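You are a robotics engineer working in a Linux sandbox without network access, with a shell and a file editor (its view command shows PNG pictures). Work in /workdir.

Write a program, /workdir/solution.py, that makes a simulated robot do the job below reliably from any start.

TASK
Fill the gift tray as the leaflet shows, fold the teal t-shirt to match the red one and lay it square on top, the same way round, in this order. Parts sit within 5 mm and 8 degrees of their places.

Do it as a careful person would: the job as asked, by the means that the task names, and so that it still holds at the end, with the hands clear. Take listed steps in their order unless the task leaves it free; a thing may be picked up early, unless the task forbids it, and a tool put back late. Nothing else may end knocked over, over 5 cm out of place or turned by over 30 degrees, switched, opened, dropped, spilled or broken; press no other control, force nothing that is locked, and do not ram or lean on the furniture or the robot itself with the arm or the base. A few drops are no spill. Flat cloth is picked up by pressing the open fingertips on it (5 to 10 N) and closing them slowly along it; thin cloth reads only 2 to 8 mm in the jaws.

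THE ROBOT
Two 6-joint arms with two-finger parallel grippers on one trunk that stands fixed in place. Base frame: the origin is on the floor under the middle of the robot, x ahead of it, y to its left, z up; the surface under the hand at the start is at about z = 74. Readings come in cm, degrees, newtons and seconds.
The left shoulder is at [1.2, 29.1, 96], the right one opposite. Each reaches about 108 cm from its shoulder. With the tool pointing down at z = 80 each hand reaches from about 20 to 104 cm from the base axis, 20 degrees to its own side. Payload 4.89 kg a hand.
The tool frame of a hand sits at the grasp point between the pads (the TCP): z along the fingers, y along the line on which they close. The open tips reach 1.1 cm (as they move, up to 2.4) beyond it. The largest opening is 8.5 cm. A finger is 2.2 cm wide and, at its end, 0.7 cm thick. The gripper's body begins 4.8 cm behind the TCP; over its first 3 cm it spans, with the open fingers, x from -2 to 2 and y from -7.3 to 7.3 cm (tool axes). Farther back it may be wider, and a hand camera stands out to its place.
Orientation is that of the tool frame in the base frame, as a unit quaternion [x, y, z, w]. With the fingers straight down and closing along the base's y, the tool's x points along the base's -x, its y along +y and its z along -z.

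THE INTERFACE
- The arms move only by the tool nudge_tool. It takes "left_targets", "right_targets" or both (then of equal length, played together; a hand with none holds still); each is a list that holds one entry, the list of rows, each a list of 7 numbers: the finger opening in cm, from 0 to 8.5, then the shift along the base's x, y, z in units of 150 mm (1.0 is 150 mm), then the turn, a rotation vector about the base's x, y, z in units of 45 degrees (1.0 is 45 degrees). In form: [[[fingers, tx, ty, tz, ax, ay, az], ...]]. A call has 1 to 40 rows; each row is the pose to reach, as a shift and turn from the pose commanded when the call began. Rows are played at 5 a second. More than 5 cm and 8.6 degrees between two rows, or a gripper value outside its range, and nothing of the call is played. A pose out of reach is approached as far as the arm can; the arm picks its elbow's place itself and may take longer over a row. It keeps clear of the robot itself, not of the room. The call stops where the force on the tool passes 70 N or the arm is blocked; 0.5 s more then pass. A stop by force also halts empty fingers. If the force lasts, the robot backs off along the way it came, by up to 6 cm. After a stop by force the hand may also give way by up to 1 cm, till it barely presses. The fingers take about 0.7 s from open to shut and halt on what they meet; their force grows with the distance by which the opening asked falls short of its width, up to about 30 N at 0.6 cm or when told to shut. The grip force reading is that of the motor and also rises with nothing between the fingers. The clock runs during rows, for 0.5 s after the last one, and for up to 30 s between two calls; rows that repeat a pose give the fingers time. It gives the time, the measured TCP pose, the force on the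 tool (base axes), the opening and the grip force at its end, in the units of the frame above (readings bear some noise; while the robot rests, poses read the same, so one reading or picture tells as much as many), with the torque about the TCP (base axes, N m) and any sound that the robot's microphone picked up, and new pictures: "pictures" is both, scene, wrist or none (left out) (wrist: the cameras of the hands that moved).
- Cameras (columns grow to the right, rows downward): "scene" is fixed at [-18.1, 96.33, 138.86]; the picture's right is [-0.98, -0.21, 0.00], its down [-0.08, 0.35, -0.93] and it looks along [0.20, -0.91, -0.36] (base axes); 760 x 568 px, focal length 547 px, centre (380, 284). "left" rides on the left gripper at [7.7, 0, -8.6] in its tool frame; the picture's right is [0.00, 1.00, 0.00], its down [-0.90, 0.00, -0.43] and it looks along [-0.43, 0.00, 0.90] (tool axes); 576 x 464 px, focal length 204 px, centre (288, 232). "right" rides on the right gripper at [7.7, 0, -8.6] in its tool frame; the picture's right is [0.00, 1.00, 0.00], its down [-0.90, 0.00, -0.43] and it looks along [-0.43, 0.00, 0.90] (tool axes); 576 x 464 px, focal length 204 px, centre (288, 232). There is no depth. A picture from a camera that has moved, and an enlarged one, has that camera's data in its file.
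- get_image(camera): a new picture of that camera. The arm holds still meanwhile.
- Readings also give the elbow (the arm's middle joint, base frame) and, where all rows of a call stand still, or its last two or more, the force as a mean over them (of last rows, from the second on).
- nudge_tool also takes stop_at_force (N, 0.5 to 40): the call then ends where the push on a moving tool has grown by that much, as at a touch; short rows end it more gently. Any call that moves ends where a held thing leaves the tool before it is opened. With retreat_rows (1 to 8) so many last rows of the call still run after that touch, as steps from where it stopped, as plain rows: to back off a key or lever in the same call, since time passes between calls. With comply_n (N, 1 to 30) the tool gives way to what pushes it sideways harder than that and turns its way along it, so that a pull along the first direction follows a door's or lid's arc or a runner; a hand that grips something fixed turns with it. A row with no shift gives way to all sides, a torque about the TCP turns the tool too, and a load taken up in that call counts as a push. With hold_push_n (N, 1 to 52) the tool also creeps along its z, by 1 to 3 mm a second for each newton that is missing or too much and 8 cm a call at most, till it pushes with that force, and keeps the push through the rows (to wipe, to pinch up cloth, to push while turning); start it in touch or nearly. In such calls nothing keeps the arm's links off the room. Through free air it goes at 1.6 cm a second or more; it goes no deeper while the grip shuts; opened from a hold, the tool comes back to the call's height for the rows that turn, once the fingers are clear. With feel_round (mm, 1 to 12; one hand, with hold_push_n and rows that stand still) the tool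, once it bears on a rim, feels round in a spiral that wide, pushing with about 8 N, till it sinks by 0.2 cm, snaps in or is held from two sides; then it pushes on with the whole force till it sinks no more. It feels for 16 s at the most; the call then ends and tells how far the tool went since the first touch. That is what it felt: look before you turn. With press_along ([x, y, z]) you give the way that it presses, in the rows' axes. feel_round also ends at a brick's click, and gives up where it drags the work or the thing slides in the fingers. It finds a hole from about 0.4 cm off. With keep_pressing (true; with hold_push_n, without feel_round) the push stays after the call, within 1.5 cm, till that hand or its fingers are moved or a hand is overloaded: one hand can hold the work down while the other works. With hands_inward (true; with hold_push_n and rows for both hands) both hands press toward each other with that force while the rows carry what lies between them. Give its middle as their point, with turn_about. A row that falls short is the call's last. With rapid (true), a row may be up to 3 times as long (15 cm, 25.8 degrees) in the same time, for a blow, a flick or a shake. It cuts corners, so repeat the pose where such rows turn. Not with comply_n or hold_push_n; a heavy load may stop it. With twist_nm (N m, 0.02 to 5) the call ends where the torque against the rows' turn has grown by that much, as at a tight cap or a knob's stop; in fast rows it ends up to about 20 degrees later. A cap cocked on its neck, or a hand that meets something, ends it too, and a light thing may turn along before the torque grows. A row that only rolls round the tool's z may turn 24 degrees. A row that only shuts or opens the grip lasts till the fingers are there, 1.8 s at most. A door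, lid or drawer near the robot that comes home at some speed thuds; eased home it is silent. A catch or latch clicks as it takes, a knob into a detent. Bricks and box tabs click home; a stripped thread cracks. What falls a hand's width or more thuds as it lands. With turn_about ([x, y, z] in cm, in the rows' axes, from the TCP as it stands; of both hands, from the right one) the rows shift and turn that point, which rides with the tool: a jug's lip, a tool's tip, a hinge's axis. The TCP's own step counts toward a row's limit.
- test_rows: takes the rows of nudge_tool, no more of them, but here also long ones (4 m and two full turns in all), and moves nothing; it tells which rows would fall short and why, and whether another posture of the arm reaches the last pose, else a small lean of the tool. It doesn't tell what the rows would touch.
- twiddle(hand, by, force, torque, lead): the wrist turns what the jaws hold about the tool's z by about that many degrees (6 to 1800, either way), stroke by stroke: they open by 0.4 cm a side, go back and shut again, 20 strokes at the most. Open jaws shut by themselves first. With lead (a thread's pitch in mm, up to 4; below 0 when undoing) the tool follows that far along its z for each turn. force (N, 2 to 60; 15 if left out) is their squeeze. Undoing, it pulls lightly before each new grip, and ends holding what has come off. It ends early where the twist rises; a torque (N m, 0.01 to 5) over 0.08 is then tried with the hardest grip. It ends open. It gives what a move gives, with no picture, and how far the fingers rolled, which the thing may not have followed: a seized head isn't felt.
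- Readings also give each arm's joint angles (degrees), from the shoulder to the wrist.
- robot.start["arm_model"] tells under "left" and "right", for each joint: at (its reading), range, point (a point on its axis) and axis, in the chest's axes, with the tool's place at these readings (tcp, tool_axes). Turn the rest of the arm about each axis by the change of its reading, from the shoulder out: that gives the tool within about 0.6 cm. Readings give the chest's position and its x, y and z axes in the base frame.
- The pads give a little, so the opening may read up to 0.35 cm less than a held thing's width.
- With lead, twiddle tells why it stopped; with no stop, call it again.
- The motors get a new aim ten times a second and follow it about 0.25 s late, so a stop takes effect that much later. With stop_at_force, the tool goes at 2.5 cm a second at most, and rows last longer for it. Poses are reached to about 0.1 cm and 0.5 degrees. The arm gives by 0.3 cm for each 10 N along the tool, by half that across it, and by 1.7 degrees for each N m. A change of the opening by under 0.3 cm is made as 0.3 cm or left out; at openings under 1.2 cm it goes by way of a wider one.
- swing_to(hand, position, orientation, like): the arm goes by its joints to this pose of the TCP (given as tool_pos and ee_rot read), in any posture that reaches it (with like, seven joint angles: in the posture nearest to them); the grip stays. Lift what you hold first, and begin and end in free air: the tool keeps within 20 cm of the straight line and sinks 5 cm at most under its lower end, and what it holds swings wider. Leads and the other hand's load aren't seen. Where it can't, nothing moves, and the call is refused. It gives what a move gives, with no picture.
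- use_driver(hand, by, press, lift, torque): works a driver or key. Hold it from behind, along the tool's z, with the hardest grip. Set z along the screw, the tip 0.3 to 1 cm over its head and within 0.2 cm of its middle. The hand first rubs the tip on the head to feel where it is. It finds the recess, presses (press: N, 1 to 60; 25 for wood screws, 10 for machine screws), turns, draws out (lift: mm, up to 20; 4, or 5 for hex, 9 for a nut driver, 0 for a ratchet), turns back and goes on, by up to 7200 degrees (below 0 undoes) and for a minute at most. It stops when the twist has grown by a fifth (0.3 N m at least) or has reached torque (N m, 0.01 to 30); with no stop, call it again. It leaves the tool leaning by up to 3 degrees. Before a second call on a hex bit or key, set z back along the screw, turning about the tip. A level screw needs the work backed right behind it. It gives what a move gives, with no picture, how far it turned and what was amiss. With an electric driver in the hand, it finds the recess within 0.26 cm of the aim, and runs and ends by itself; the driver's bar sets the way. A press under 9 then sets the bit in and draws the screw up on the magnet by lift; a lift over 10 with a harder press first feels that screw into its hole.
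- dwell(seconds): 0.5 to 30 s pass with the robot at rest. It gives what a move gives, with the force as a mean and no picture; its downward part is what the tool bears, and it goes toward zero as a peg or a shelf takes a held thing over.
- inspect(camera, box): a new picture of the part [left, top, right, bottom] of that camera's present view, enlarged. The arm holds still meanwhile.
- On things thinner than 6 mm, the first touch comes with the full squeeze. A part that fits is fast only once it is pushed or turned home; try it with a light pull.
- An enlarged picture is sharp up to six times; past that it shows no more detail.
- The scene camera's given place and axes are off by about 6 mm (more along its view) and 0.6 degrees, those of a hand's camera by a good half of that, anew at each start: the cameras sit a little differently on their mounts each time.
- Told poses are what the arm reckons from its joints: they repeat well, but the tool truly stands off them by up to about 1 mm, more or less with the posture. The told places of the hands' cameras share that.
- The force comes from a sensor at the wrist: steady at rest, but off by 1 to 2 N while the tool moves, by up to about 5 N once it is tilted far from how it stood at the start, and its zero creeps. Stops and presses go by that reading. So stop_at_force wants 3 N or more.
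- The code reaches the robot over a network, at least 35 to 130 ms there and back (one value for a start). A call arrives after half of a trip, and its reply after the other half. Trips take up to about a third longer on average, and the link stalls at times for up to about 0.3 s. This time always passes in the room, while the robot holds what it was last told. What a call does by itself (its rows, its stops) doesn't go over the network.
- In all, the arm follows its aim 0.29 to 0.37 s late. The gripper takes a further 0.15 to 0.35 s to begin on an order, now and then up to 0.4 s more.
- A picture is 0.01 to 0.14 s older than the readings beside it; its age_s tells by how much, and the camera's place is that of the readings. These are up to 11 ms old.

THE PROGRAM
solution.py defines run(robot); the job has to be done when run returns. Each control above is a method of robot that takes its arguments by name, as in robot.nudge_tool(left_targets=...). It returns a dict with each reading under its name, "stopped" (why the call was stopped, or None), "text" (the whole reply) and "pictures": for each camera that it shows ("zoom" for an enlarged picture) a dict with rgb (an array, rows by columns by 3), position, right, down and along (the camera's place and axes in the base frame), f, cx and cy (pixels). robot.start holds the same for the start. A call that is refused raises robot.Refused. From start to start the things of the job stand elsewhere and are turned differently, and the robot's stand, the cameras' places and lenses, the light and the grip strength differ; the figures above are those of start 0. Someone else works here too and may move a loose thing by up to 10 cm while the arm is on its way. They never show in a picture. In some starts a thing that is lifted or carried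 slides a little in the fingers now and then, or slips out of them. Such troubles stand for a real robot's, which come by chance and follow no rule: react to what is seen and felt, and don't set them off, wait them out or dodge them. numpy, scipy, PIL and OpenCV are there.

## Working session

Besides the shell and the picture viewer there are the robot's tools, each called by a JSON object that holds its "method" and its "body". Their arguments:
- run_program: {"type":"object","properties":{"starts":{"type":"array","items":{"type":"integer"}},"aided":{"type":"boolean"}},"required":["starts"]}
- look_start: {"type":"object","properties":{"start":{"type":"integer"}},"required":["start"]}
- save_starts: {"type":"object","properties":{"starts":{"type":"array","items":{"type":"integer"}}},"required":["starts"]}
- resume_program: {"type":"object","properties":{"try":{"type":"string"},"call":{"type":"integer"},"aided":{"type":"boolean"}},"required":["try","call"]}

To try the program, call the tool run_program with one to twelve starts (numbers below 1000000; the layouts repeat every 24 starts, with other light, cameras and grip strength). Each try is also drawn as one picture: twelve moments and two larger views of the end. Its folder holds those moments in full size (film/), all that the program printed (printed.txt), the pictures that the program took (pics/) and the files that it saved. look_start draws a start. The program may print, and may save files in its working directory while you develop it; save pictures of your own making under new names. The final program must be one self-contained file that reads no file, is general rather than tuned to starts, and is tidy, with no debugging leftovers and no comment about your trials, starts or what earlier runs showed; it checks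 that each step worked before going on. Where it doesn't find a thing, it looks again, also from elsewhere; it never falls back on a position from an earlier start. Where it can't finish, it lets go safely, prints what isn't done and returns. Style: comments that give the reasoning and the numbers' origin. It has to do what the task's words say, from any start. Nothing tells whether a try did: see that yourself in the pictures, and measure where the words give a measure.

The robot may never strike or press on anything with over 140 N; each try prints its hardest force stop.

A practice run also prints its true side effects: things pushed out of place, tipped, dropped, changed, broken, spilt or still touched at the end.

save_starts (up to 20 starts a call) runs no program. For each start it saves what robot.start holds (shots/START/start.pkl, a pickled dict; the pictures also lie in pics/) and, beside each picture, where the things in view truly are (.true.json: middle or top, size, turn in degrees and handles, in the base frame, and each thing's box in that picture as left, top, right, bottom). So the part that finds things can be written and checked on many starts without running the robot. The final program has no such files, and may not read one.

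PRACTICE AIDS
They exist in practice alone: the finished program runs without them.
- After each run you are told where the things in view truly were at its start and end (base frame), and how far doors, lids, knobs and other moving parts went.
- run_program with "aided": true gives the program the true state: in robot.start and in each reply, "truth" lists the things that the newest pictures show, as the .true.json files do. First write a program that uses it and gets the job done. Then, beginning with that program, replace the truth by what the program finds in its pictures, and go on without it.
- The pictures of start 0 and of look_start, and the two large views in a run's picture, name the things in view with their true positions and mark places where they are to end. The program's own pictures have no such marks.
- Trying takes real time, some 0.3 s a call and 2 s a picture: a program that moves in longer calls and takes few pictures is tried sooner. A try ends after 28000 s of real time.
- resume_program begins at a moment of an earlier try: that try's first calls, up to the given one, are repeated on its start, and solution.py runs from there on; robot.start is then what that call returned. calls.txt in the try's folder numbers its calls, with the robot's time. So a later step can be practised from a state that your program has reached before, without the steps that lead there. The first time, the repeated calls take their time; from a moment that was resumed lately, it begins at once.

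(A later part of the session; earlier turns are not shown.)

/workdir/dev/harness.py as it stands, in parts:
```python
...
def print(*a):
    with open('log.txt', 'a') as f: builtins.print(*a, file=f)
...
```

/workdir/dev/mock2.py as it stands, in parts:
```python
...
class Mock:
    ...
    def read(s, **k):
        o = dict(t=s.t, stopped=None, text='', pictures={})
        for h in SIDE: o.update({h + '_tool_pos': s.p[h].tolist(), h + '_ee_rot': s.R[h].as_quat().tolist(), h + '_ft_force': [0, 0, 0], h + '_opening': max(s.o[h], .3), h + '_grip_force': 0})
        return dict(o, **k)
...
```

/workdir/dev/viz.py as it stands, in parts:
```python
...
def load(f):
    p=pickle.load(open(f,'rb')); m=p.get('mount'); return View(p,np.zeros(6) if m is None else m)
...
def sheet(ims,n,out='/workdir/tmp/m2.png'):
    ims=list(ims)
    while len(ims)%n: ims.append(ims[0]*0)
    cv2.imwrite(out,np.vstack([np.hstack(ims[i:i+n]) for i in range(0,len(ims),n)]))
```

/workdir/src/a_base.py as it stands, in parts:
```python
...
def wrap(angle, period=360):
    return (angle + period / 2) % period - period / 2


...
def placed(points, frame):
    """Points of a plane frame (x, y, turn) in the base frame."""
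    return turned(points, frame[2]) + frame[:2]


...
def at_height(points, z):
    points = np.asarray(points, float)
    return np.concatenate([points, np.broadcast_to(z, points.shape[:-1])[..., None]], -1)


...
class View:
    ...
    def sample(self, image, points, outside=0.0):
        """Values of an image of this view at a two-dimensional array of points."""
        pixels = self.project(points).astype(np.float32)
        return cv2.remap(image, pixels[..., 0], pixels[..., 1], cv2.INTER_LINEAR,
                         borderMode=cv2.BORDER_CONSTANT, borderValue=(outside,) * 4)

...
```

```bash
cd /workdir && cat build.sh dev/tools.py dev/p3.py dev/harness.py dev/mock2.py dev/viz.py dev/scans.py dev/after.py dev/show.py; ls runs | head -50; ls runs/015_start4 | head -30
```

```text
#!/bin/sh
cd /workdir; cat src/*.py dev/tools.py dev/$1.py dev/harness.py > solution.py; python3 -c "exec(open('solution.py').read())" && echo built


STARTS = {0: [58.89, -42.44, 106.61], 1: [47.15, -37.26, 105.83], 2: [59.66, -52.15, 100.47], 3: [57.5, -47.24, 109.82], 4: [56.22, -50.03, 107.75], 5: [54.47, -46.23, 104.55], 6: [49.38, -43.93, 103.04], 7: [59.26, -45.65, 103.06], 8: [58.7, -42.62, 108.52], 9: [53.63, -57.1, 100.76], 10: [58.68, -48.72, 100.66], 11: [45.23, -46.13, 109.24], 12: [50.08, -44.01, 109.22], 13: [59.8, -54.22, 103.63], 14: [47.73, -42.14, 101.52], 15: [58.96, -51.78, 104.72], 16: [61.4, -50.77, 110.5], 17: [48.32, -49.14, 109.32], 18: [62.56, -41.0, 103.08], 19: [50.07, -36.24, 105.38], 20: [50.21, -49.66, 111.02], 21: [54.02, -42.47, 109.17], 22: [46.79, -41.72, 107.64], 23: [46.95, -50.3, 101.76]}

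def which(robot):
    return next((s for s, p in STARTS.items() if np.allclose(robot.start['right_tool_pos'], p, atol=.1)), None)
def peek(folder, name):
    rig = folder.rig
    if name == 'above' and OPT.get('watch', 1):
        rig.move({'left': pose((82, -12, 92), -90, OPEN, (5, -45))})
    cams = dict(taut=['scene'], draped=['scene'], folded=[], hanging=['left', 'scene'], above=['left'], placed=['left']).get(name, [])
    DEV['tag'] = name
    for cam in cams: rig.robot.get_image(camera=cam)
    DEV['tag'] = None
_scan = Folder.scan
def scan(self, *a):
    c = _scan(self, *a); print('SCAN area', c.area, [(t['own_corners'], t['neck'], t['lies_open'], t['top_z']) for t in DEV['truth'] or [] if t['name'] == 'teal t-shirt'])
    return c
Folder.scan = scan
_sg = Folder.side_grips
def side_grips(self, cloth):
    if time.time() - T0 > OPT.get('limit', 2700): raise GiveUp('dev time limit')
    g = _sg(self, cloth); print('SIDE', cloth.match()[1].sum(), g and [(x.hand, x.point, x.yaw, x.lean) for x in g]); return g
Folder.side_grips = side_grips
def run(robot):
    s = which(robot); OPT.update(tilt=(3, 10, 17)[s % 3], fling=s // 3 % 2, wipe=int(s < 8)); print('OPT', s, OPT)
    rig = Rig(robot); f = Filler(rig); f.fill(); print('FILLED', f.tray.tolist(), f.table_edge, rig.mount['right'].tolist())
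    Folder(rig, f).fold()


# ---------------- development harness (not part of the final program)
import builtins, pickle, time, traceback, sys
np.set_printoptions(precision=2, suppress=True, linewidth=200)
T0 = time.time(); DEV = dict(n=0, truth=None, rig=None, keep=True)
def print(*a):
    with open('log.txt', 'a') as f: builtins.print(*a, file=f)
class Spy:
    def __init__(s, r): s.r = r; s.start = r.start; s.Refused = r.Refused; s.k = 0
    def __getattr__(s, name):
        def call(**kw):
            o = getattr(s.r, name)(**kw); s.k += 1
            who = '<'.join(f.name for f in traceback.extract_stack()[::-1][1:7] if f.name not in ('play', 'move', 'look', 'zoom', 'travel', '<lambda>', '<listcomp>', 'carry', '<genexpr>'))[:40]
            if o.get('truth'): DEV['truth'] = o['truth']
            if name == 'test_rows': print(f'#{s.k} test', o['text'][:110])
            elif o.get('pictures') and name != 'nudge_tool':
                cam = kw['camera']; p = o['pictures'][cam if name == 'get_image' else 'zoom']; DEV['n'] += 1
                fn = f"{DEV['n']:03d}_{DEV.get('tag') or who.split('<')[0]}_{cam[0]}{'z' if name == 'inspect' else ''}"
                pickle.dump(dict(p, truth=o.get('truth'), mount=DEV['rig'].mount.get(cam), reading={k: v for k, v in DEV['rig'].now.items() if k not in ('pictures', 'text', 'truth')}), open(fn + '.pkl', 'wb'))
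                print(f'#{s.k} pic', fn)
            else:
                hs = [h for h in SIDE if h + '_targets' in kw] or SIDE
                print(f"#{s.k} t{o['t']:.1f} r{time.time() - T0:.0f} {who}", *[f"| {h[0]} {np.round(o[h + '_tool_pos'], 1).tolist()} F{o[h + '_ft_force']} o{o[h + '_opening']} g{o[h + '_grip_force']}" for h in hs], (o['stopped'] or '')[:90], *[f'{k}: {str(v)[:100]}' for k, v in o.items() if 'reach' in k or 'sound' in k or 'short' in k])
            return o
        return call
_init = Rig.__init__
def _keep(self, robot): DEV['rig'] = self; _init(self, robot)
Rig.__init__ = _keep
def _traced(name):
    f = globals()[name]
    def g(*a, **k):
        r = f(*a, **k); print('    ', name, *[x.name for x in a if hasattr(x, 'name')], '->', {q.name: v for q, v in r.items()} if name == 'spot_parts' else r); return r
    globals()[name] = g
for _n in ('fit_part', 'fit_insert', 'find_pile', 'spot_parts', 'find_table_edge'): _traced(_n)
_run = run
def run(robot):
    try: _run(Spy(robot))
    except Exception: print(traceback.format_exc()); builtins.print('EXC', traceback.format_exc()[-200:])
    print('real', time.time() - T0)
"""Dry run of the cloth code: rows are checked, pictures are drawn from scripted outlines."""
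import sys, pickle, glob, traceback
src = ''.join(open(f).read() for f in sorted(glob.glob('/workdir/src/*.py')))
exec(src); np.set_printoptions(precision=1, suppress=True, linewidth=200)
FULL = np.vstack([HALF_PATTERN, HALF_PATTERN[:0:-1] * (1, -1)])
def recorded(s, pat='*_end*_*.pkl'):
    V = [View(pickle.load(open(f, 'rb')), np.zeros(6)) for f in sorted(glob.glob(f'/workdir/runs/011_start{s}/' + pat))[::-1]]
    return Cloth(V).rim
class Mock:
    class Refused(Exception): pass
    def __init__(s):
        s.p = {h: PARK[h][:3].copy() for h in SIDE}; s.R = {h: rotation(PARK[h]) for h in SIDE}; s.o = {h: 8.5 for h in SIDE}; s.t = 0
        s.start = s.read(); s.scene = lambda who: []; s.span = 52
    def read(s, **k):
        o = dict(t=s.t, stopped=None, text='', pictures={})
        for h in SIDE: o.update({h + '_tool_pos': s.p[h].tolist(), h + '_ee_rot': s.R[h].as_quat().tolist(), h + '_ft_force': [0, 0, 0], h + '_opening': max(s.o[h], .3), h + '_grip_force': 0})
        return dict(o, **k)
    def spare(s, h, p, R):
        along = R.apply([0, 0, 1]); lean = unit(bearing(along)) * np.degrees(np.arccos(np.clip(-along[2], -1, 1)))
        yaw = bearing((leaning(lean).inv() * R).apply([-1, 0, 0]))
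        return spare_reach(h, pose(p, yaw, 0, lean)), wrap(yaw - outward(h, p))
    def test_rows(s, **k):
        for h in SIDE:
            for r in k.get(h + '_targets', [[]])[0]:
                if s.spare(h, s.p[h] + 15 * np.array(r[1:4]), Rotation.from_rotvec(np.array(r[4:]) * 45, degrees=True) * s.R[h])[0] < 0: return {'would fall short': 1}
        return {}
    def nudge_tool(s, rapid=False, stop_at_force=None, **k):
        hs = [h for h in SIDE if h + '_targets' in k]; n = {len(k[h + '_targets'][0]) for h in hs}; assert len(n) == 1 and max(n) <= 40
        p0, R0 = dict(s.p), dict(s.R); who = [f.name for f in traceback.extract_stack()][-5:-2]; stop = None; worst = 99; near = 99; low = 999
        for i in range(max(n)):
            for h in hs:
                r = k[h + '_targets'][0][i]; p = p0[h] + 15 * np.array(r[1:4]); R = Rotation.from_rotvec(np.array(r[4:]) * 45, degrees=True) * R0[h]
                m = 3 if rapid else 1
                assert norm(p - s.p[h]) <= 5 * m and np.degrees((R * s.R[h].inv()).magnitude()) <= 8.6 * m, (who, i, norm(p - s.p[h]))
                s.p[h], s.R[h], s.o[h] = p, R, r[0]; sp, tw = s.spare(h, p, R); worst = min(worst, sp)
                if abs(tw) > 160: print('  TWIST', who, h, tw)
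                low = min(low, (p + R.apply([7.7, 0, -8.6]))[2] - 74)
            s.t += .2; near = min(near, norm(s.p['left'] - s.p['right']))
            if stop_at_force and norm(s.p['left'] - s.p['right']) > s.span + 1: stop = 'force'; break
        s.t += .6
        if VERB or worst < 0 or low < 4: print('  SHORT' if worst < 0 else '  ', f't{s.t:.0f}', who, f'rows {i + 1} spare {worst:.1f} near {near:.0f} cam {low:.0f}', *[s.p[h] for h in hs])
        return s.read(stopped=stop)
    def get_image(s, camera):
        R = s.R[camera]; pic = dict(position=s.p[camera] + R.apply([7.7, 0, -8.6]), right=R.apply([0, 1, 0]), down=R.apply([-.9026, 0, -.4305]), along=R.apply([-.4305, 0, .9026]), f=204, cx=288, cy=232, rgb=np.full((464, 576, 3), 170, np.uint8))
        v = View(pic, np.zeros(6))
        for poly in s.scene([f.name for f in traceback.extract_stack()]): cv2.fillPoly(pic['rgb'], [np.rint(v.project(at_height(poly, 74.3)) * 16).astype(np.int32)], (25, 105, 105), shift=4)
        return dict(pictures={camera: pic, 'zoom': pic})
    def inspect(s, camera, box): return s.get_image(camera)
def rect(frame, x0, x1, y): return placed([(x0, -y), (x1, -y), (x1, y), (x0, y)], frame)
def trial(state, edge):
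    m = Mock(); rig = Rig(m); f = Filler(rig); f.table_edge = edge; f.tray = np.array([edge + 24.2, -63, 0]); f.follow_tray = lambda: None
    fo = Folder(rig, f); S = dict(state='heap', n=0)
    def wrapf(name, before=None, after=None):
        g = getattr(fo, name)
        def w(*a):
            if VERB: print(name)
            before and before(*a); r = g(*a); after and after(*a); return r
        setattr(fo, name, w)
    def side(sl, hem): m.span = 32.5; S['neck'] = SIDE[sl.hand]; S['state'] = 'near'; print('   side', sl.hand, sl.point, round(sl.yaw), sl.lean, hem.point, round(hem.yaw), hem.lean)
    wrapf('lay_by_side', side); wrapf('shake_out', None, lambda *a: S.update(state='diag'))
    def scene(who):
        if 'lowest_corner' in who:
            sd = 1 if m.o['left'] == 0 else -1; return [np.array([(edge + 17, -5 * sd), (edge + 22, 2 * sd), (edge + 22, 30 * sd), (edge + 12, 30 * sd), (edge + 13, 0)])]
        if S['state'] == 'heap': return [recorded(state, '*heap_*.pkl')]
        if S['state'] == 'diag': return [recorded(state) + (edge - 62, 0)]
        n = S['neck']; fr = np.array([edge + 10.2, 3 + n * 21.6, -90 * n + 2])
        if 'look_in_tray' in who: return [rect(f.tray, -5.5, 16.5, 9.3)]
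        if 'put_in_tray' in who: return [rect(fr, 0, 22.3, 9.4)]
        if 'fold_in_half' in who: return [rect(fr, 0, 43.3, 9.4)]
        return [placed(np.c_[FULL[:, 0], n * np.maximum(n * FULL[:, 1], -9.5)], fr)]
    m.scene = scene; OPT['rounds'] = 4
    try: fo.fold()
    except (GiveUp, Setback) as e: print('ENDED', e)
    print('== state', state, edge, 't', round(m.t))
VERB = '-v' in sys.argv
for a in sys.argv[1:]:
    if '=' in a: OPT[a.split('=')[0]] = int(a.split('=')[1])
for st in [int(a) for a in sys.argv[1:] if a.isdigit()]:
    for edge in (64.5, 59.7)[:1 if VERB else 2]: trial(st, edge)
import pickle,glob,time,sys
exec(''.join(open('/workdir/src/'+f).read() for f in ('a_base.py','b_tray.py','d_shirt.py')))
np.set_printoptions(precision=1,suppress=True,linewidth=200)
def load(f):
    p=pickle.load(open(f,'rb')); m=p.get('mount'); return View(p,np.zeros(6) if m is None else m)
def draw(files,label='',S=6,X=(50,116),Y=(-40,40),z=74.4,match=True):
    V=[load(f) for f in files]; G=at_height(np.stack(np.meshgrid(np.arange(X[1],X[0],-1/S),np.arange(Y[1],Y[0],-1/S),indexing='ij'),-1),z)
    ims=np.array([v.sample(v.rgb,G) for v in V]); ok=np.array([v.sample(v.mask('teal')*255,G)>127 for v in V])*1000+(ims.sum(-1)>120)*100-np.arange(len(V))[:,None,None]
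    im=np.take_along_axis(ims,ok.argmax(0)[None,...,None],0)[0][...,::-1].copy()
    im=np.clip(im*(200/np.percentile(im,80)),0,255).astype(np.uint8)
    px=lambda p:(int((Y[1]-p[1])*S),int((X[1]-p[0])*S))
    if match:
      try:
        c=Cloth(V); fr,fit=c.match(); label+=f' a{c.area:.0f} m{fit.sum():.0f} pr{c.print.sum()*CELL**2:.0f}'
        for p,w in zip(placed(PATTERN,fr),fit): cv2.circle(im,px(p),1,(0,0,255) if w>.5 else (60,60,60),-1)
        for p,d,q in c.corners(): cv2.circle(im,px(p),5,(255,0,255),1); cv2.putText(im,f'{q*9.9:.0f}',px(p-2.5*unit(d)),0,.4,(160,0,160),1)
      except GiveUp: pass
    for t in V[0].picture.get('truth') or []:
        if t['name']=='teal t-shirt':
            for n,p in zip('ABSTN',t['own_corners']+[t['neck']]): cv2.putText(im,n,px(p),0,.45,(0,255,255),1)
    cv2.putText(im,label,(3,13),0,.45,(0,0,0),3); cv2.putText(im,label,(3,13),0,.45,(255,255,255),1); return im
def sheet(ims,n,out='/workdir/tmp/m2.png'):
    ims=list(ims)
    while len(ims)%n: ims.append(ims[0]*0)
    cv2.imwrite(out,np.vstack([np.hstack(ims[i:i+n]) for i in range(0,len(ims),n)]))
import sys
exec(open('/workdir/dev/viz.py').read())
run=sys.argv[1]; n=int(sys.argv[2]); ims=[]
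for s in sys.argv[3:]:
    fs=sorted(glob.glob(f'/workdir/runs/{run}_start{s}/*_scan_r.pkl')); row=[]
    for a,b in list(zip(fs[::2],fs[1::2]))[1:n+1]: row.append(draw([a,b],f'{s}:{a.split("/")[-1][:3]}',S=3.4,X=(54,110),Y=(-40,40)))
    ims+=row+[row[0]*0]*(n-len(row))
sheet(ims,n)
import sys,re
exec(open('/workdir/dev/viz.py').read())
# scans that follow a side lay
run=sys.argv[1]; ims=[]
for s in sys.argv[2:]:
    L=open(f'/workdir/runs/{run}_start{s}/log.txt').read().split('\n'); want=None; opt=re.search(r"'tilt': (\d+), 'fling': (\d)", '\n'.join(L))
    fs=[]
    for l in L:
        if l.startswith('gap'): want=l[4:8]; fs=[]
        if want and '_scan_r' in l:
            fs.append(f'/workdir/runs/{run}_start{s}/'+l.split()[-1]+'.pkl')
            if len(fs)==2: ims.append(draw(fs,f'{s}:{fs[0].split("/")[-1][:3]} t{opt[1]} f{opt[2]} g{want}',S=6,X=(56,110),Y=(-30,34),match=False)); want=None
sheet(ims,5)
import sys, pickle, cv2, numpy as np
n, sc = int(sys.argv[1]), float(sys.argv[2]); ims = []
for f in sys.argv[3:]:
    im = pickle.load(open(f, 'rb'))['rgb'][..., ::-1]
    if 'scene' not in f and not f.endswith('_s.pkl') and '-flip' not in f: im = im[::-1, ::-1]
    im = cv2.resize(im, (int(576 * sc), int(464 * sc)), interpolation=cv2.INTER_AREA)
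    lab = f.split('start')[-1][:-4]; cv2.putText(im, lab, (3, 13), 0, .45, (0, 0, 0), 3); cv2.putText(im, lab, (3, 13), 0, .45, (255, 255, 255), 1); ims.append(im)
while len(ims) % n: ims.append(ims[0] * 0)
cv2.imwrite('/workdir/tmp/m.png', np.vstack([np.hstack(ims[i:i + n]) for i in range(0, len(ims), n)]))
004_start0
005_start3
005_start4
005_start6
006_start0
007_start0
008_start0
010_start11
010_start13
010_start16
010_start2
010_start7
011_start0
011_start12
011_start13
011_start15
011_start19
011_start21
011_start4
011_start9
013_start5
014_start0
015_start0
015_start1
015_start10
015_start11
015_start2
015_start3
015_start4
015_start5
015_start6
015_start7
015_start8
015_start9
001_find_tray_r.pkl
002_insert_view_r.pkl
003_insert_view_rz.pkl
004_insert_view_r.pkl
005_insert_view_rz.pkl
006_insert_view_r.pkl
007_insert_view_rz.pkl
008_insert_view_r.pkl
009_insert_view_rz.pkl
010_insert_view_r.pkl
011_insert_view_rz.pkl
012_survey_r.pkl
013_survey_rz.pkl
014_measure_r.pkl
015_measure_rz.pkl
016_fit_r.pkl
017_fit_r.pkl
018_insert_view_r.pkl
019_insert_view_rz.pkl
020_measure_r.pkl
021_measure_rz.pkl
022_measure_r.pkl
023_measure_rz.pkl
024_fit_r.pkl
025_fit_r.pkl
026_insert_view_r.pkl
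027_insert_view_rz.pkl
028_measure_r.pkl
029_measure_rz.pkl
030_measure_r.pkl
```

```bash
cd /workdir && sed -n 140,155p src/e_fold.py; python3 dev/scans.py 015 6 0 1 2 4 6 7 9 10 11 && cp tmp/m2.png tmp/scans015.png && python3 dev/after.py 015 0 1 2 4 6 7 9 10 11
```

```text
        def at(hand, x, z, least=45):
            return reaching(hand, (x, ends[hand][1], z), yaws[hand], least=least)

        if OPT['fling']:
            self.carry({h: at(h, far - 30, heights[h] + 2) for h in SIDE})
            self.carry({h: [at(h, far - 17, heights[h] + 2), at(h, far - 4, heights[h] + 1), at(h, far - 1, heights[h] - 3),
                            at(h, far - 3, heights[h] - 12), at(h, far - 9, heights[h] - 20)] for h in SIDE}, step=14.9, rapid=True)
            self.carry({h: at(h, *ends[h][::2], lean) for h in SIDE})
        else:
            self.carry({h: [at(h, far, heights[h] + 1), at(h, far - 8, heights[h] - 5), at(h, *ends[h][::2], lean)]
                        for h in SIDE}, step=4.8)

    def fold_over(self, feet, across, yaws, leans, end_height, arch=0.7):
        """Swing the held flap over: each hand goes to the mirror image of its hold in the fold line.
        feet are the points of that line nearest to the hands, across is the way they move."""
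        tips, paths = self.tips(), {}
```

View /workdir/tmp/scans015.png

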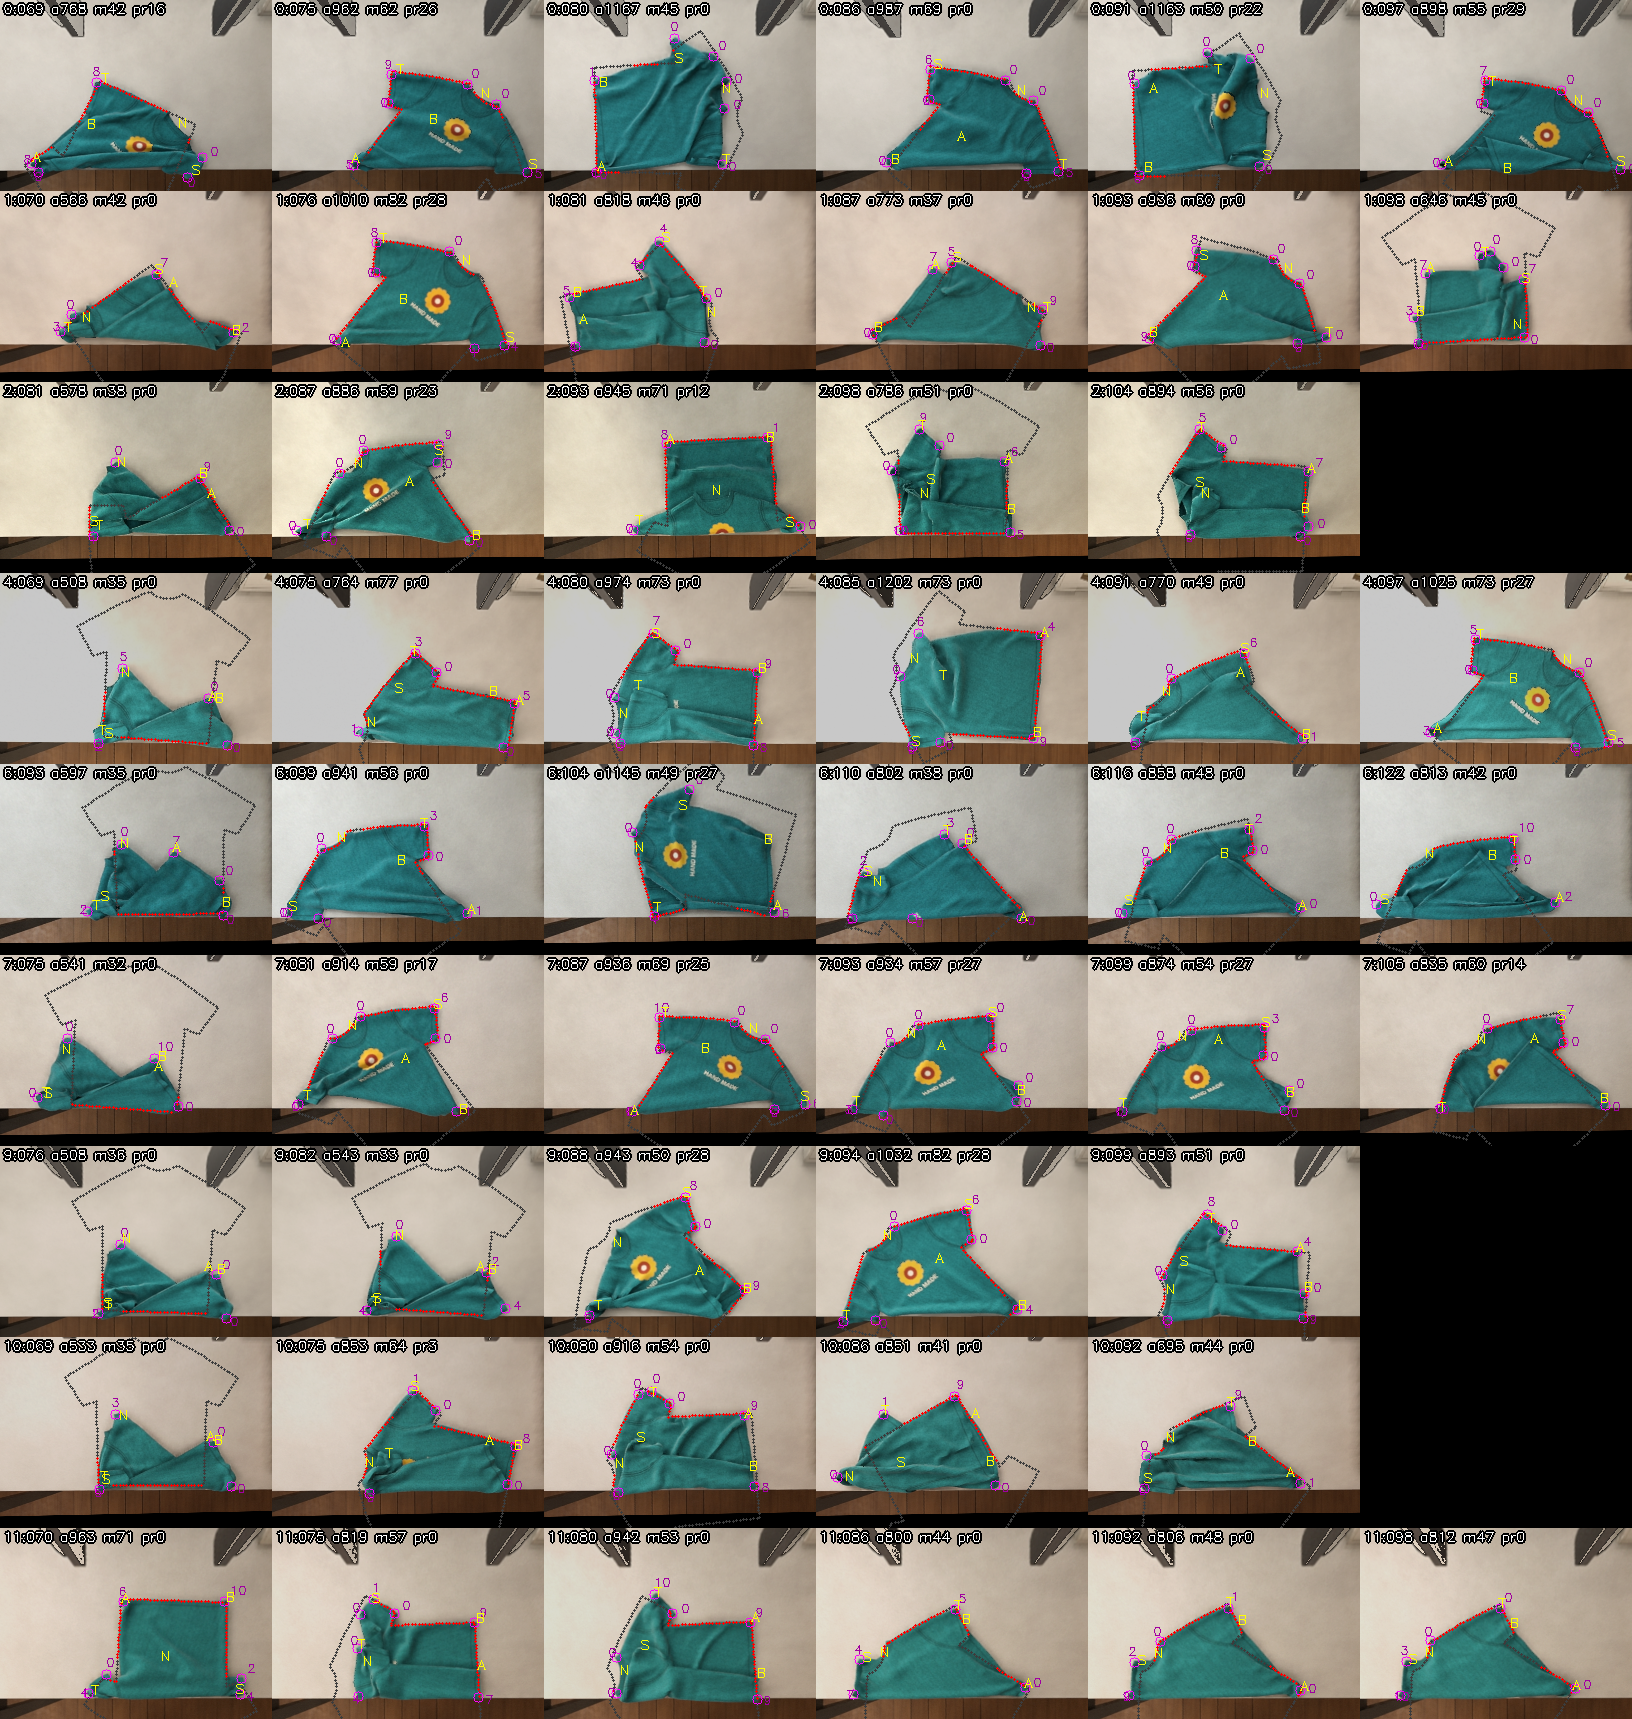

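View /workdir/tmp/m2.png

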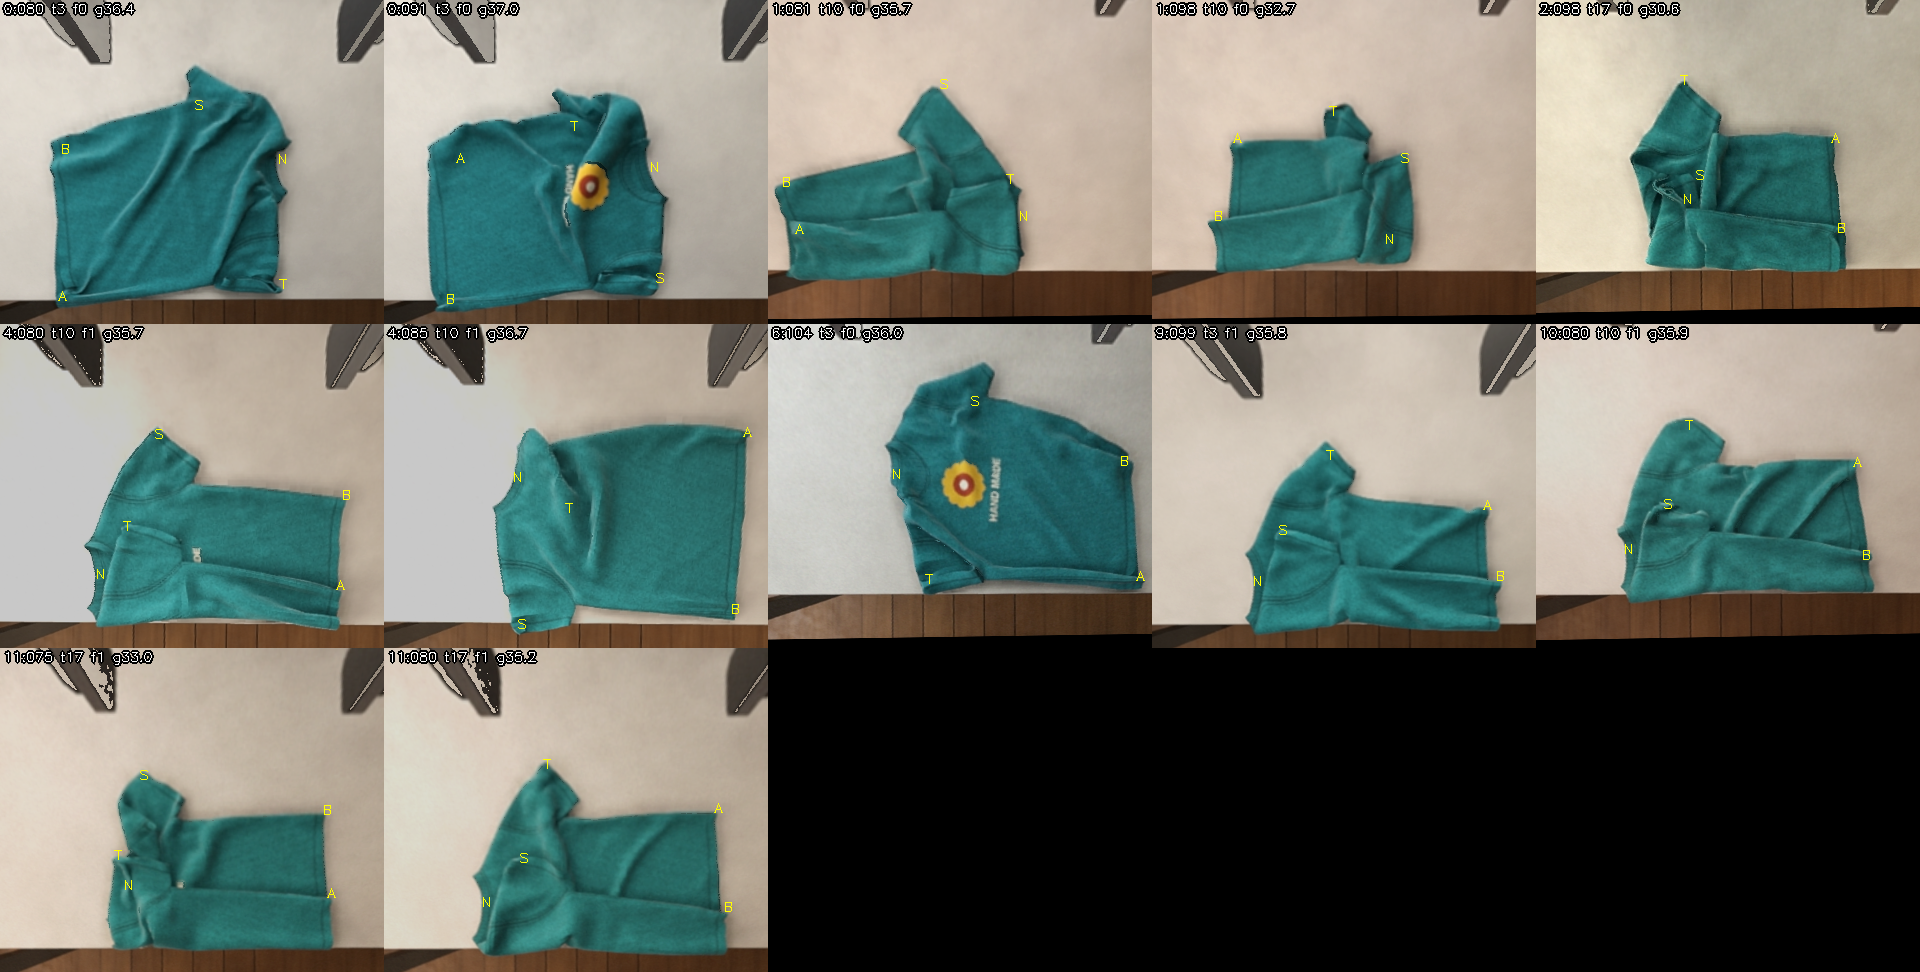

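```bash
cd /workdir && cp solution.py tmp/solution_p3.py && cat > solution.py <<'E'
import time
def run(robot):
    t0 = time.time()
    for k in range(3): robot.dwell(seconds=5)
    print('T', round(t0 % 10000), round(time.time() % 10000), robot.start['t'])
E
head -5 runs/015_start9/calls.txt; ls runs/015_start9 | grep -v pkl
```

```text
1 2.5 s nudge_tool
2 5.2 s nudge_tool
3 5.2 s get_image
4 7.5 s nudge_tool
5 7.5 s get_image
calls.txt
film
film.png
log.txt
pics
printed.txt
solution.py
```

{"method": "resume_program", "body": {"try": "015_start9", "call": 3, "aided": true}}

```text
start 9: the program ran to its end; ended at 22 s after 3 calls; force stops 0; side effects: none; picture: runs/016_start9/film.png
truly, at the start (base frame, cm): gift bracelet middle [70.7, -19.4, 74.9], turned -133.0 degrees; coiled leather strap middle [65.7, -33.0, 75.1], turned -120.0 degrees; gift bracelet middle [75.2, -3.7, 74.9], turned -166.0 degrees; coin purse middle [74.2, -38.8, 74.9], turned -38.0 degrees; coin purse middle [90.3, -38.9, 74.9], turned -128.0 degrees; teal t-shirt middle [90.4, -22.4, 77.0], its own corners (two of the hem, then the upper outer ends) [[86.8, -21.4, 74.1], [87.5, -15.6, 74.2], [85.8, -19.4, 76.3], [93.8, -22.2, 74.1]], the middle of its top edge [93.4, -15.8, 74.3], 21% lying open; card gift tray middle [83.5, -58.0, 76.2], turned -90.0 degrees; folded red t-shirt middle [89.0, -57.9, 75.4], turned -90.0 degrees
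truly, at the end (base frame, cm): gift bracelet middle [70.7, -19.4, 74.9], turned -133.0 degrees; coiled leather strap middle [65.7, -33.0, 75.1], turned -120.0 degrees; gift bracelet middle [75.2, -3.7, 74.9], turned -166.0 degrees; coin purse middle [74.2, -38.8, 74.9], turned -38.0 degrees; coin purse middle [90.3, -38.9, 74.9], turned -128.0 degrees; teal t-shirt middle [90.4, -22.4, 77.0], its own corners (two of the hem, then the upper outer ends) [[86.8, -21.4, 74.1], [87.5, -15.6, 74.2], [85.8, -19.4, 76.3], [93.8, -22.2, 74.1]], the middle of its top edge [93.4, -15.8, 74.3], 21% lying open; card gift tray middle [83.5, -58.0, 76.2], turned -90.0 degrees; folded red t-shirt middle [89.0, -57.9, 75.4], turned -90.0 degrees; leaflet middle [114.9, -57.0, 87.3], turned -90.0 degrees
T 3561 3573 5.2
```

{"method": "resume_program", "body": {"try": "015_start4", "call": 3, "aided": true}}

```text
start 4: the program ran to its end; ended at 22 s after 3 calls; force stops 0; side effects: none; picture: runs/017_start4/film.png
truly, at the start (base frame, cm): gift bracelet middle [68.5, -37.9, 74.9], turned -41.0 degrees; coiled leather strap middle [85.2, -37.1, 75.1], turned 3.0 degrees; gift bracelet middle [70.7, -18.3, 74.9], turned 51.0 degrees; coin purse middle [72.8, -28.2, 74.9], turned -158.0 degrees; coin purse middle [73.7, -2.8, 74.9], turned -17.0 degrees; teal t-shirt middle [92.9, -22.1, 77.0], its own corners (two of the hem, then the upper outer ends) [[89.3, -21.5, 74.1], [89.3, -15.7, 74.2], [88.0, -19.7, 76.3], [96.3, -21.6, 74.1]], the middle of its top edge [95.2, -15.3, 74.3], 21% lying open; card gift tray middle [83.5, -58.0, 76.2], turned -90.0 degrees
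truly, at the end (base frame, cm): gift bracelet middle [68.5, -37.9, 74.9], turned -41.0 degrees; coiled leather strap middle [85.2, -37.1, 75.1], turned 3.0 degrees; gift bracelet middle [70.7, -18.3, 74.9], turned 51.0 degrees; coin purse middle [72.8, -28.2, 74.9], turned -158.0 degrees; coin purse middle [73.7, -2.8, 74.9], turned -17.0 degrees; teal t-shirt middle [92.9, -22.1, 77.0], its own corners (two of the hem, then the upper outer ends) [[89.3, -21.5, 74.1], [89.3, -15.7, 74.2], [88.0, -19.7, 76.3], [96.3, -21.6, 74.1]], the middle of its top edge [95.2, -15.3, 74.3], 21% lying open; card gift tray middle [83.5, -58.0, 76.2], turned -90.0 degrees; folded red t-shirt middle [89.0, -57.9, 75.4], turned -90.0 degrees; leaflet middle [114.2, -50.6, 87.3], turned -91.0 degrees
T 3620 3631 5.0
```

```bash
cd /workdir && cp tmp/solution_p3.py solution.py && cat > dev/strap.py <<'E'
exec(open('/workdir/dev/viz.py').read())
import re
# all zoomed views of the strap with truth
items=[]
for d in sorted(glob.glob('/workdir/runs/015_start*')):
    L=open(d+'/log.txt').read().split('\n'); last=None
    for l in L:
        m=re.search(r'pic (\S+)',l)
        if m: last=m[1]
        if 'fit_part leather strap' in l and last: items.append((d+'/'+last+'.pkl',l.split('->')[1].strip()))
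items=list(dict(items).items())
def truth(v):
    t=[t for t in v.picture['truth'] if 'strap' in t['name']]
    return t[0] if t else None
if __name__=='__main__':
    ims=[]
    for f,r in items:
        v=load(f); t=truth(v)
        if not t or 'measure' not in f: continue
        c=np.array(t['middle'] if 'middle' in t else t['top']); 
        if not ims: print(t)
        yaw=[t[k] for k in t if 'turn' in k][0]
        S=36; G=np.stack(np.meshgrid(np.arange(3.6,-3.6,-1/S),np.arange(3.6,-3.6,-1/S),indexing='ij'),-1)
        im=v.sample(v.rgb,at_height(placed(G,np.array([*c[:2],yaw+180])),c[2]+1.1))[...,::-1].copy()
        im=np.clip(im*1.3,0,255).astype(np.uint8)
        est=float(r.strip('[]').split()[-1]) if 'None' not in r else np.nan
        lab=f"{f.split('start')[1][:6]} e{wrap(est-yaw-180):.1f} z{c[2]:.0f}"
        cv2.putText(im,lab,(3,13),0,.45,(0,0,0),3); cv2.putText(im,lab,(3,13),0,.45,(255,255,255),1); ims.append(im)
    print(len(ims)); sheet(ims,7)
E
python3 dev/strap.py
```

```text
Traceback (most recent call last):
  File "/workdir/dev/strap.py", line 20, in <module>
    c=np.array(t['middle'] if 'middle' in t else t['top']);
                                                 ~^^^^^^^
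KeyError: 'top'
```

View /workdir/tmp/m2.png

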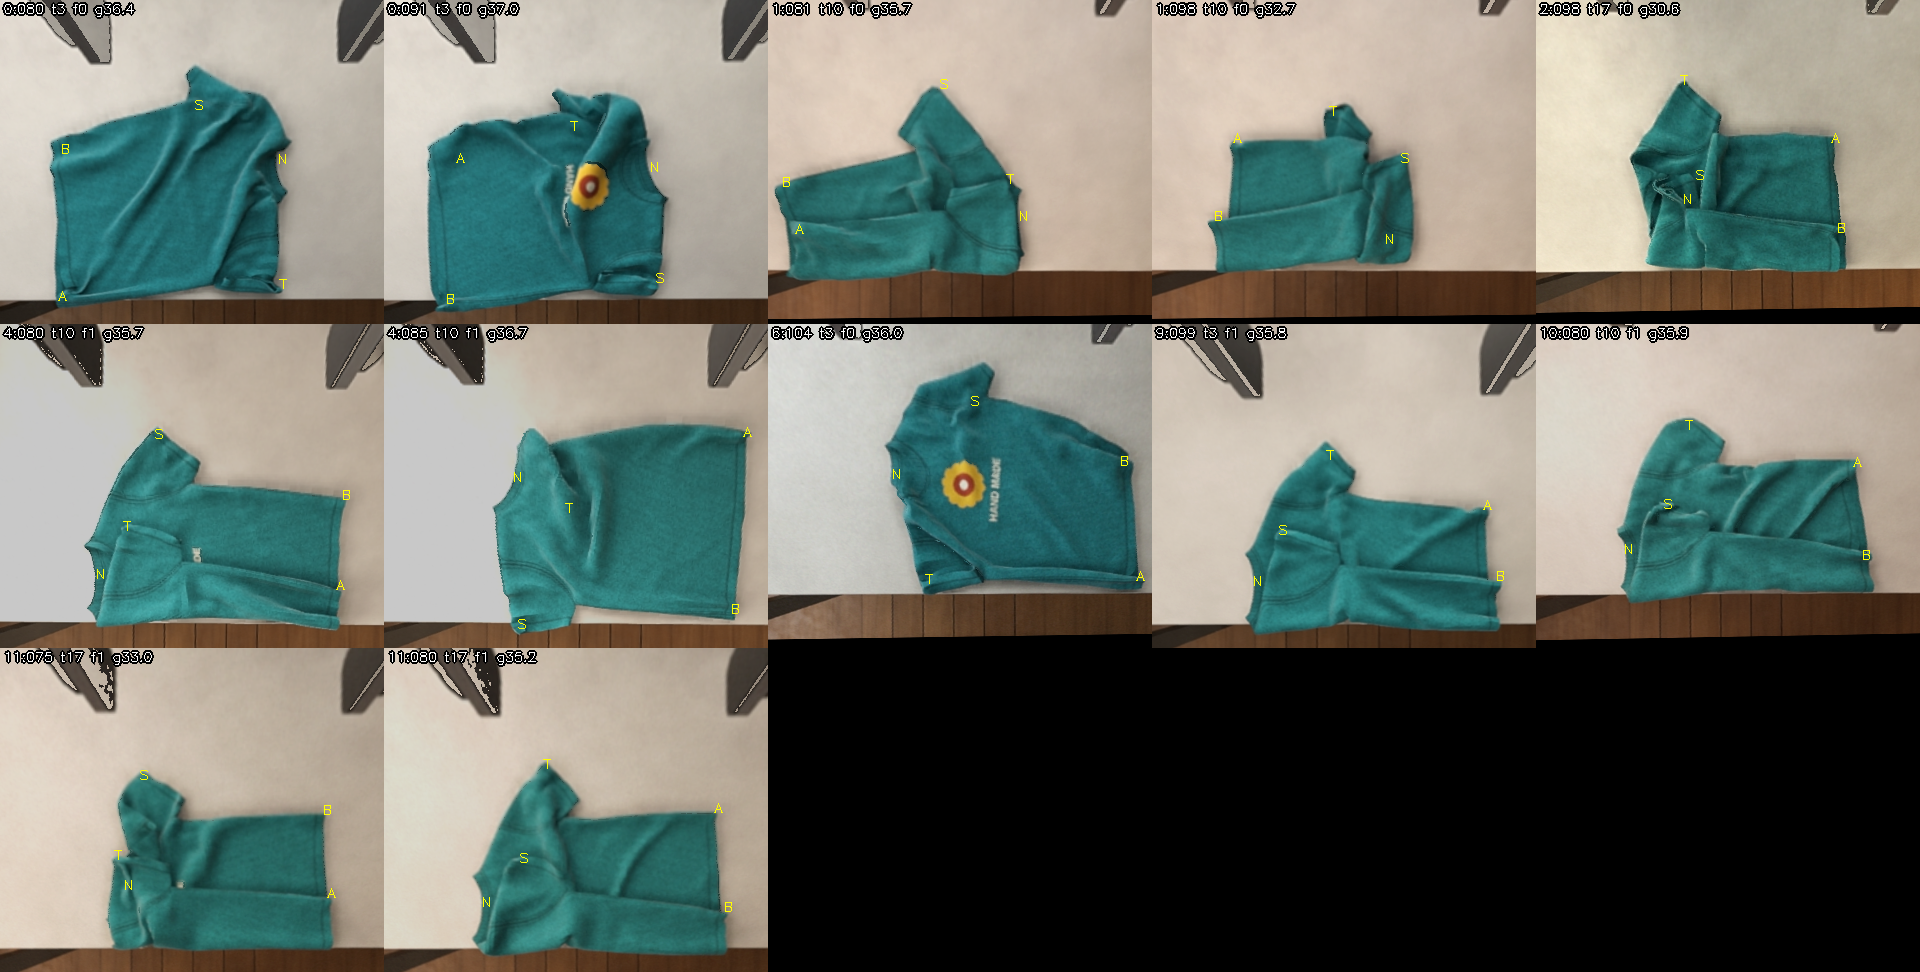

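```bash
cd /workdir && python3 -c "
import pickle
p=pickle.load(open('runs/015_start4/023_measure_rz.pkl','rb')); print(p['truth'])"
```

```text
[{'name': 'gift bracelet', 'centre': [68.5, -37.9, 74.9], 'size': [5.3, 5.3, 1.8], 'yaw': -41.0, 'tilt': 0, 'foot_top_z': [74.0, 75.8]}, {'name': 'coiled leather strap', 'centre': [85.2, -37.1, 75.1], 'size': [5.2, 4.9, 2.2], 'yaw': 3.0, 'tilt': 0, 'foot_top_z': [74.0, 76.2]}, {'name': 'gift bracelet', 'centre': [72.4, -66.6, 78.5], 'size': [5.3, 5.3, 1.8], 'yaw': 51.0, 'tilt': 0, 'foot_top_z': [77.6, 79.4]}, {'name': 'coin purse', 'centre': [72.8, -28.2, 74.9], 'size': [5.6, 3.8, 1.9], 'yaw': -158.0, 'tilt': 0, 'foot_top_z': [74.0, 75.9]}, {'name': 'coin purse', 'centre': [73.7, -2.8, 74.9], 'size': [5.6, 3.8, 1.9], 'yaw': -17.0, 'tilt': 0, 'foot_top_z': [74.0, 75.9]}, {'name': 'teal t-shirt', 'centre': [92.9, -22.1, 77.0], 'corners': [[88.2, -30.9, 77.5], [101.9, -26.6, 78.9], [93.9, -9.3, 75.8], [82.1, -20.8, 74.2]], 'top_z': 81.8, 'own_corners': [[89.3, -21.5, 74.1], [89.3, -15.7, 74.2], [88.0, -19.7, 76.3], [96.3, -21.6, 74.1]], 'lies_open': 0.21, 'neck': [95.2, -15.3, 74.3]}, {'name': 'folded red t-shirt', 'centre': [89.0, -57.9, 75.4], 'size': [18.9, 22.9, 2.1], 'yaw': -90.0, 'tilt': 0, 'foot_top_z': [74.4, 76.5]}, {'name': 'leaflet', 'centre': [114.2, -50.6, 87.3], 'size': [42.0, 19.3, 26.5], 'yaw': -91.0, 'tilt': 0, 'foot_top_z': [74.0, 100.5]}, {'name': 'card gift tray', 'centre': [83.5, -58.0, 76.2], 'size': [25.0, 38.5, 4.5], 'yaw': -90.0, 'tilt': 0, 'foot_top_z': [74.0, 78.5]}]
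```

```bash
cd /workdir && sed -i "s/c=np.array(t\['middle'\] if 'middle' in t else t\['top'\]); /c=np.array(t['centre'])/; s/yaw=\[t\[k\] for k in t if 'turn' in k\]\[0\]/yaw=t['yaw']/" dev/strap.py && python3 dev/strap.py
```

```text
{'name': 'coiled leather strap', 'centre': [73.6, -28.7, 75.1], 'size': [5.2, 4.9, 2.2], 'yaw': -12.0, 'tilt': 0, 'foot_top_z': [74.0, 76.2]}
58
```

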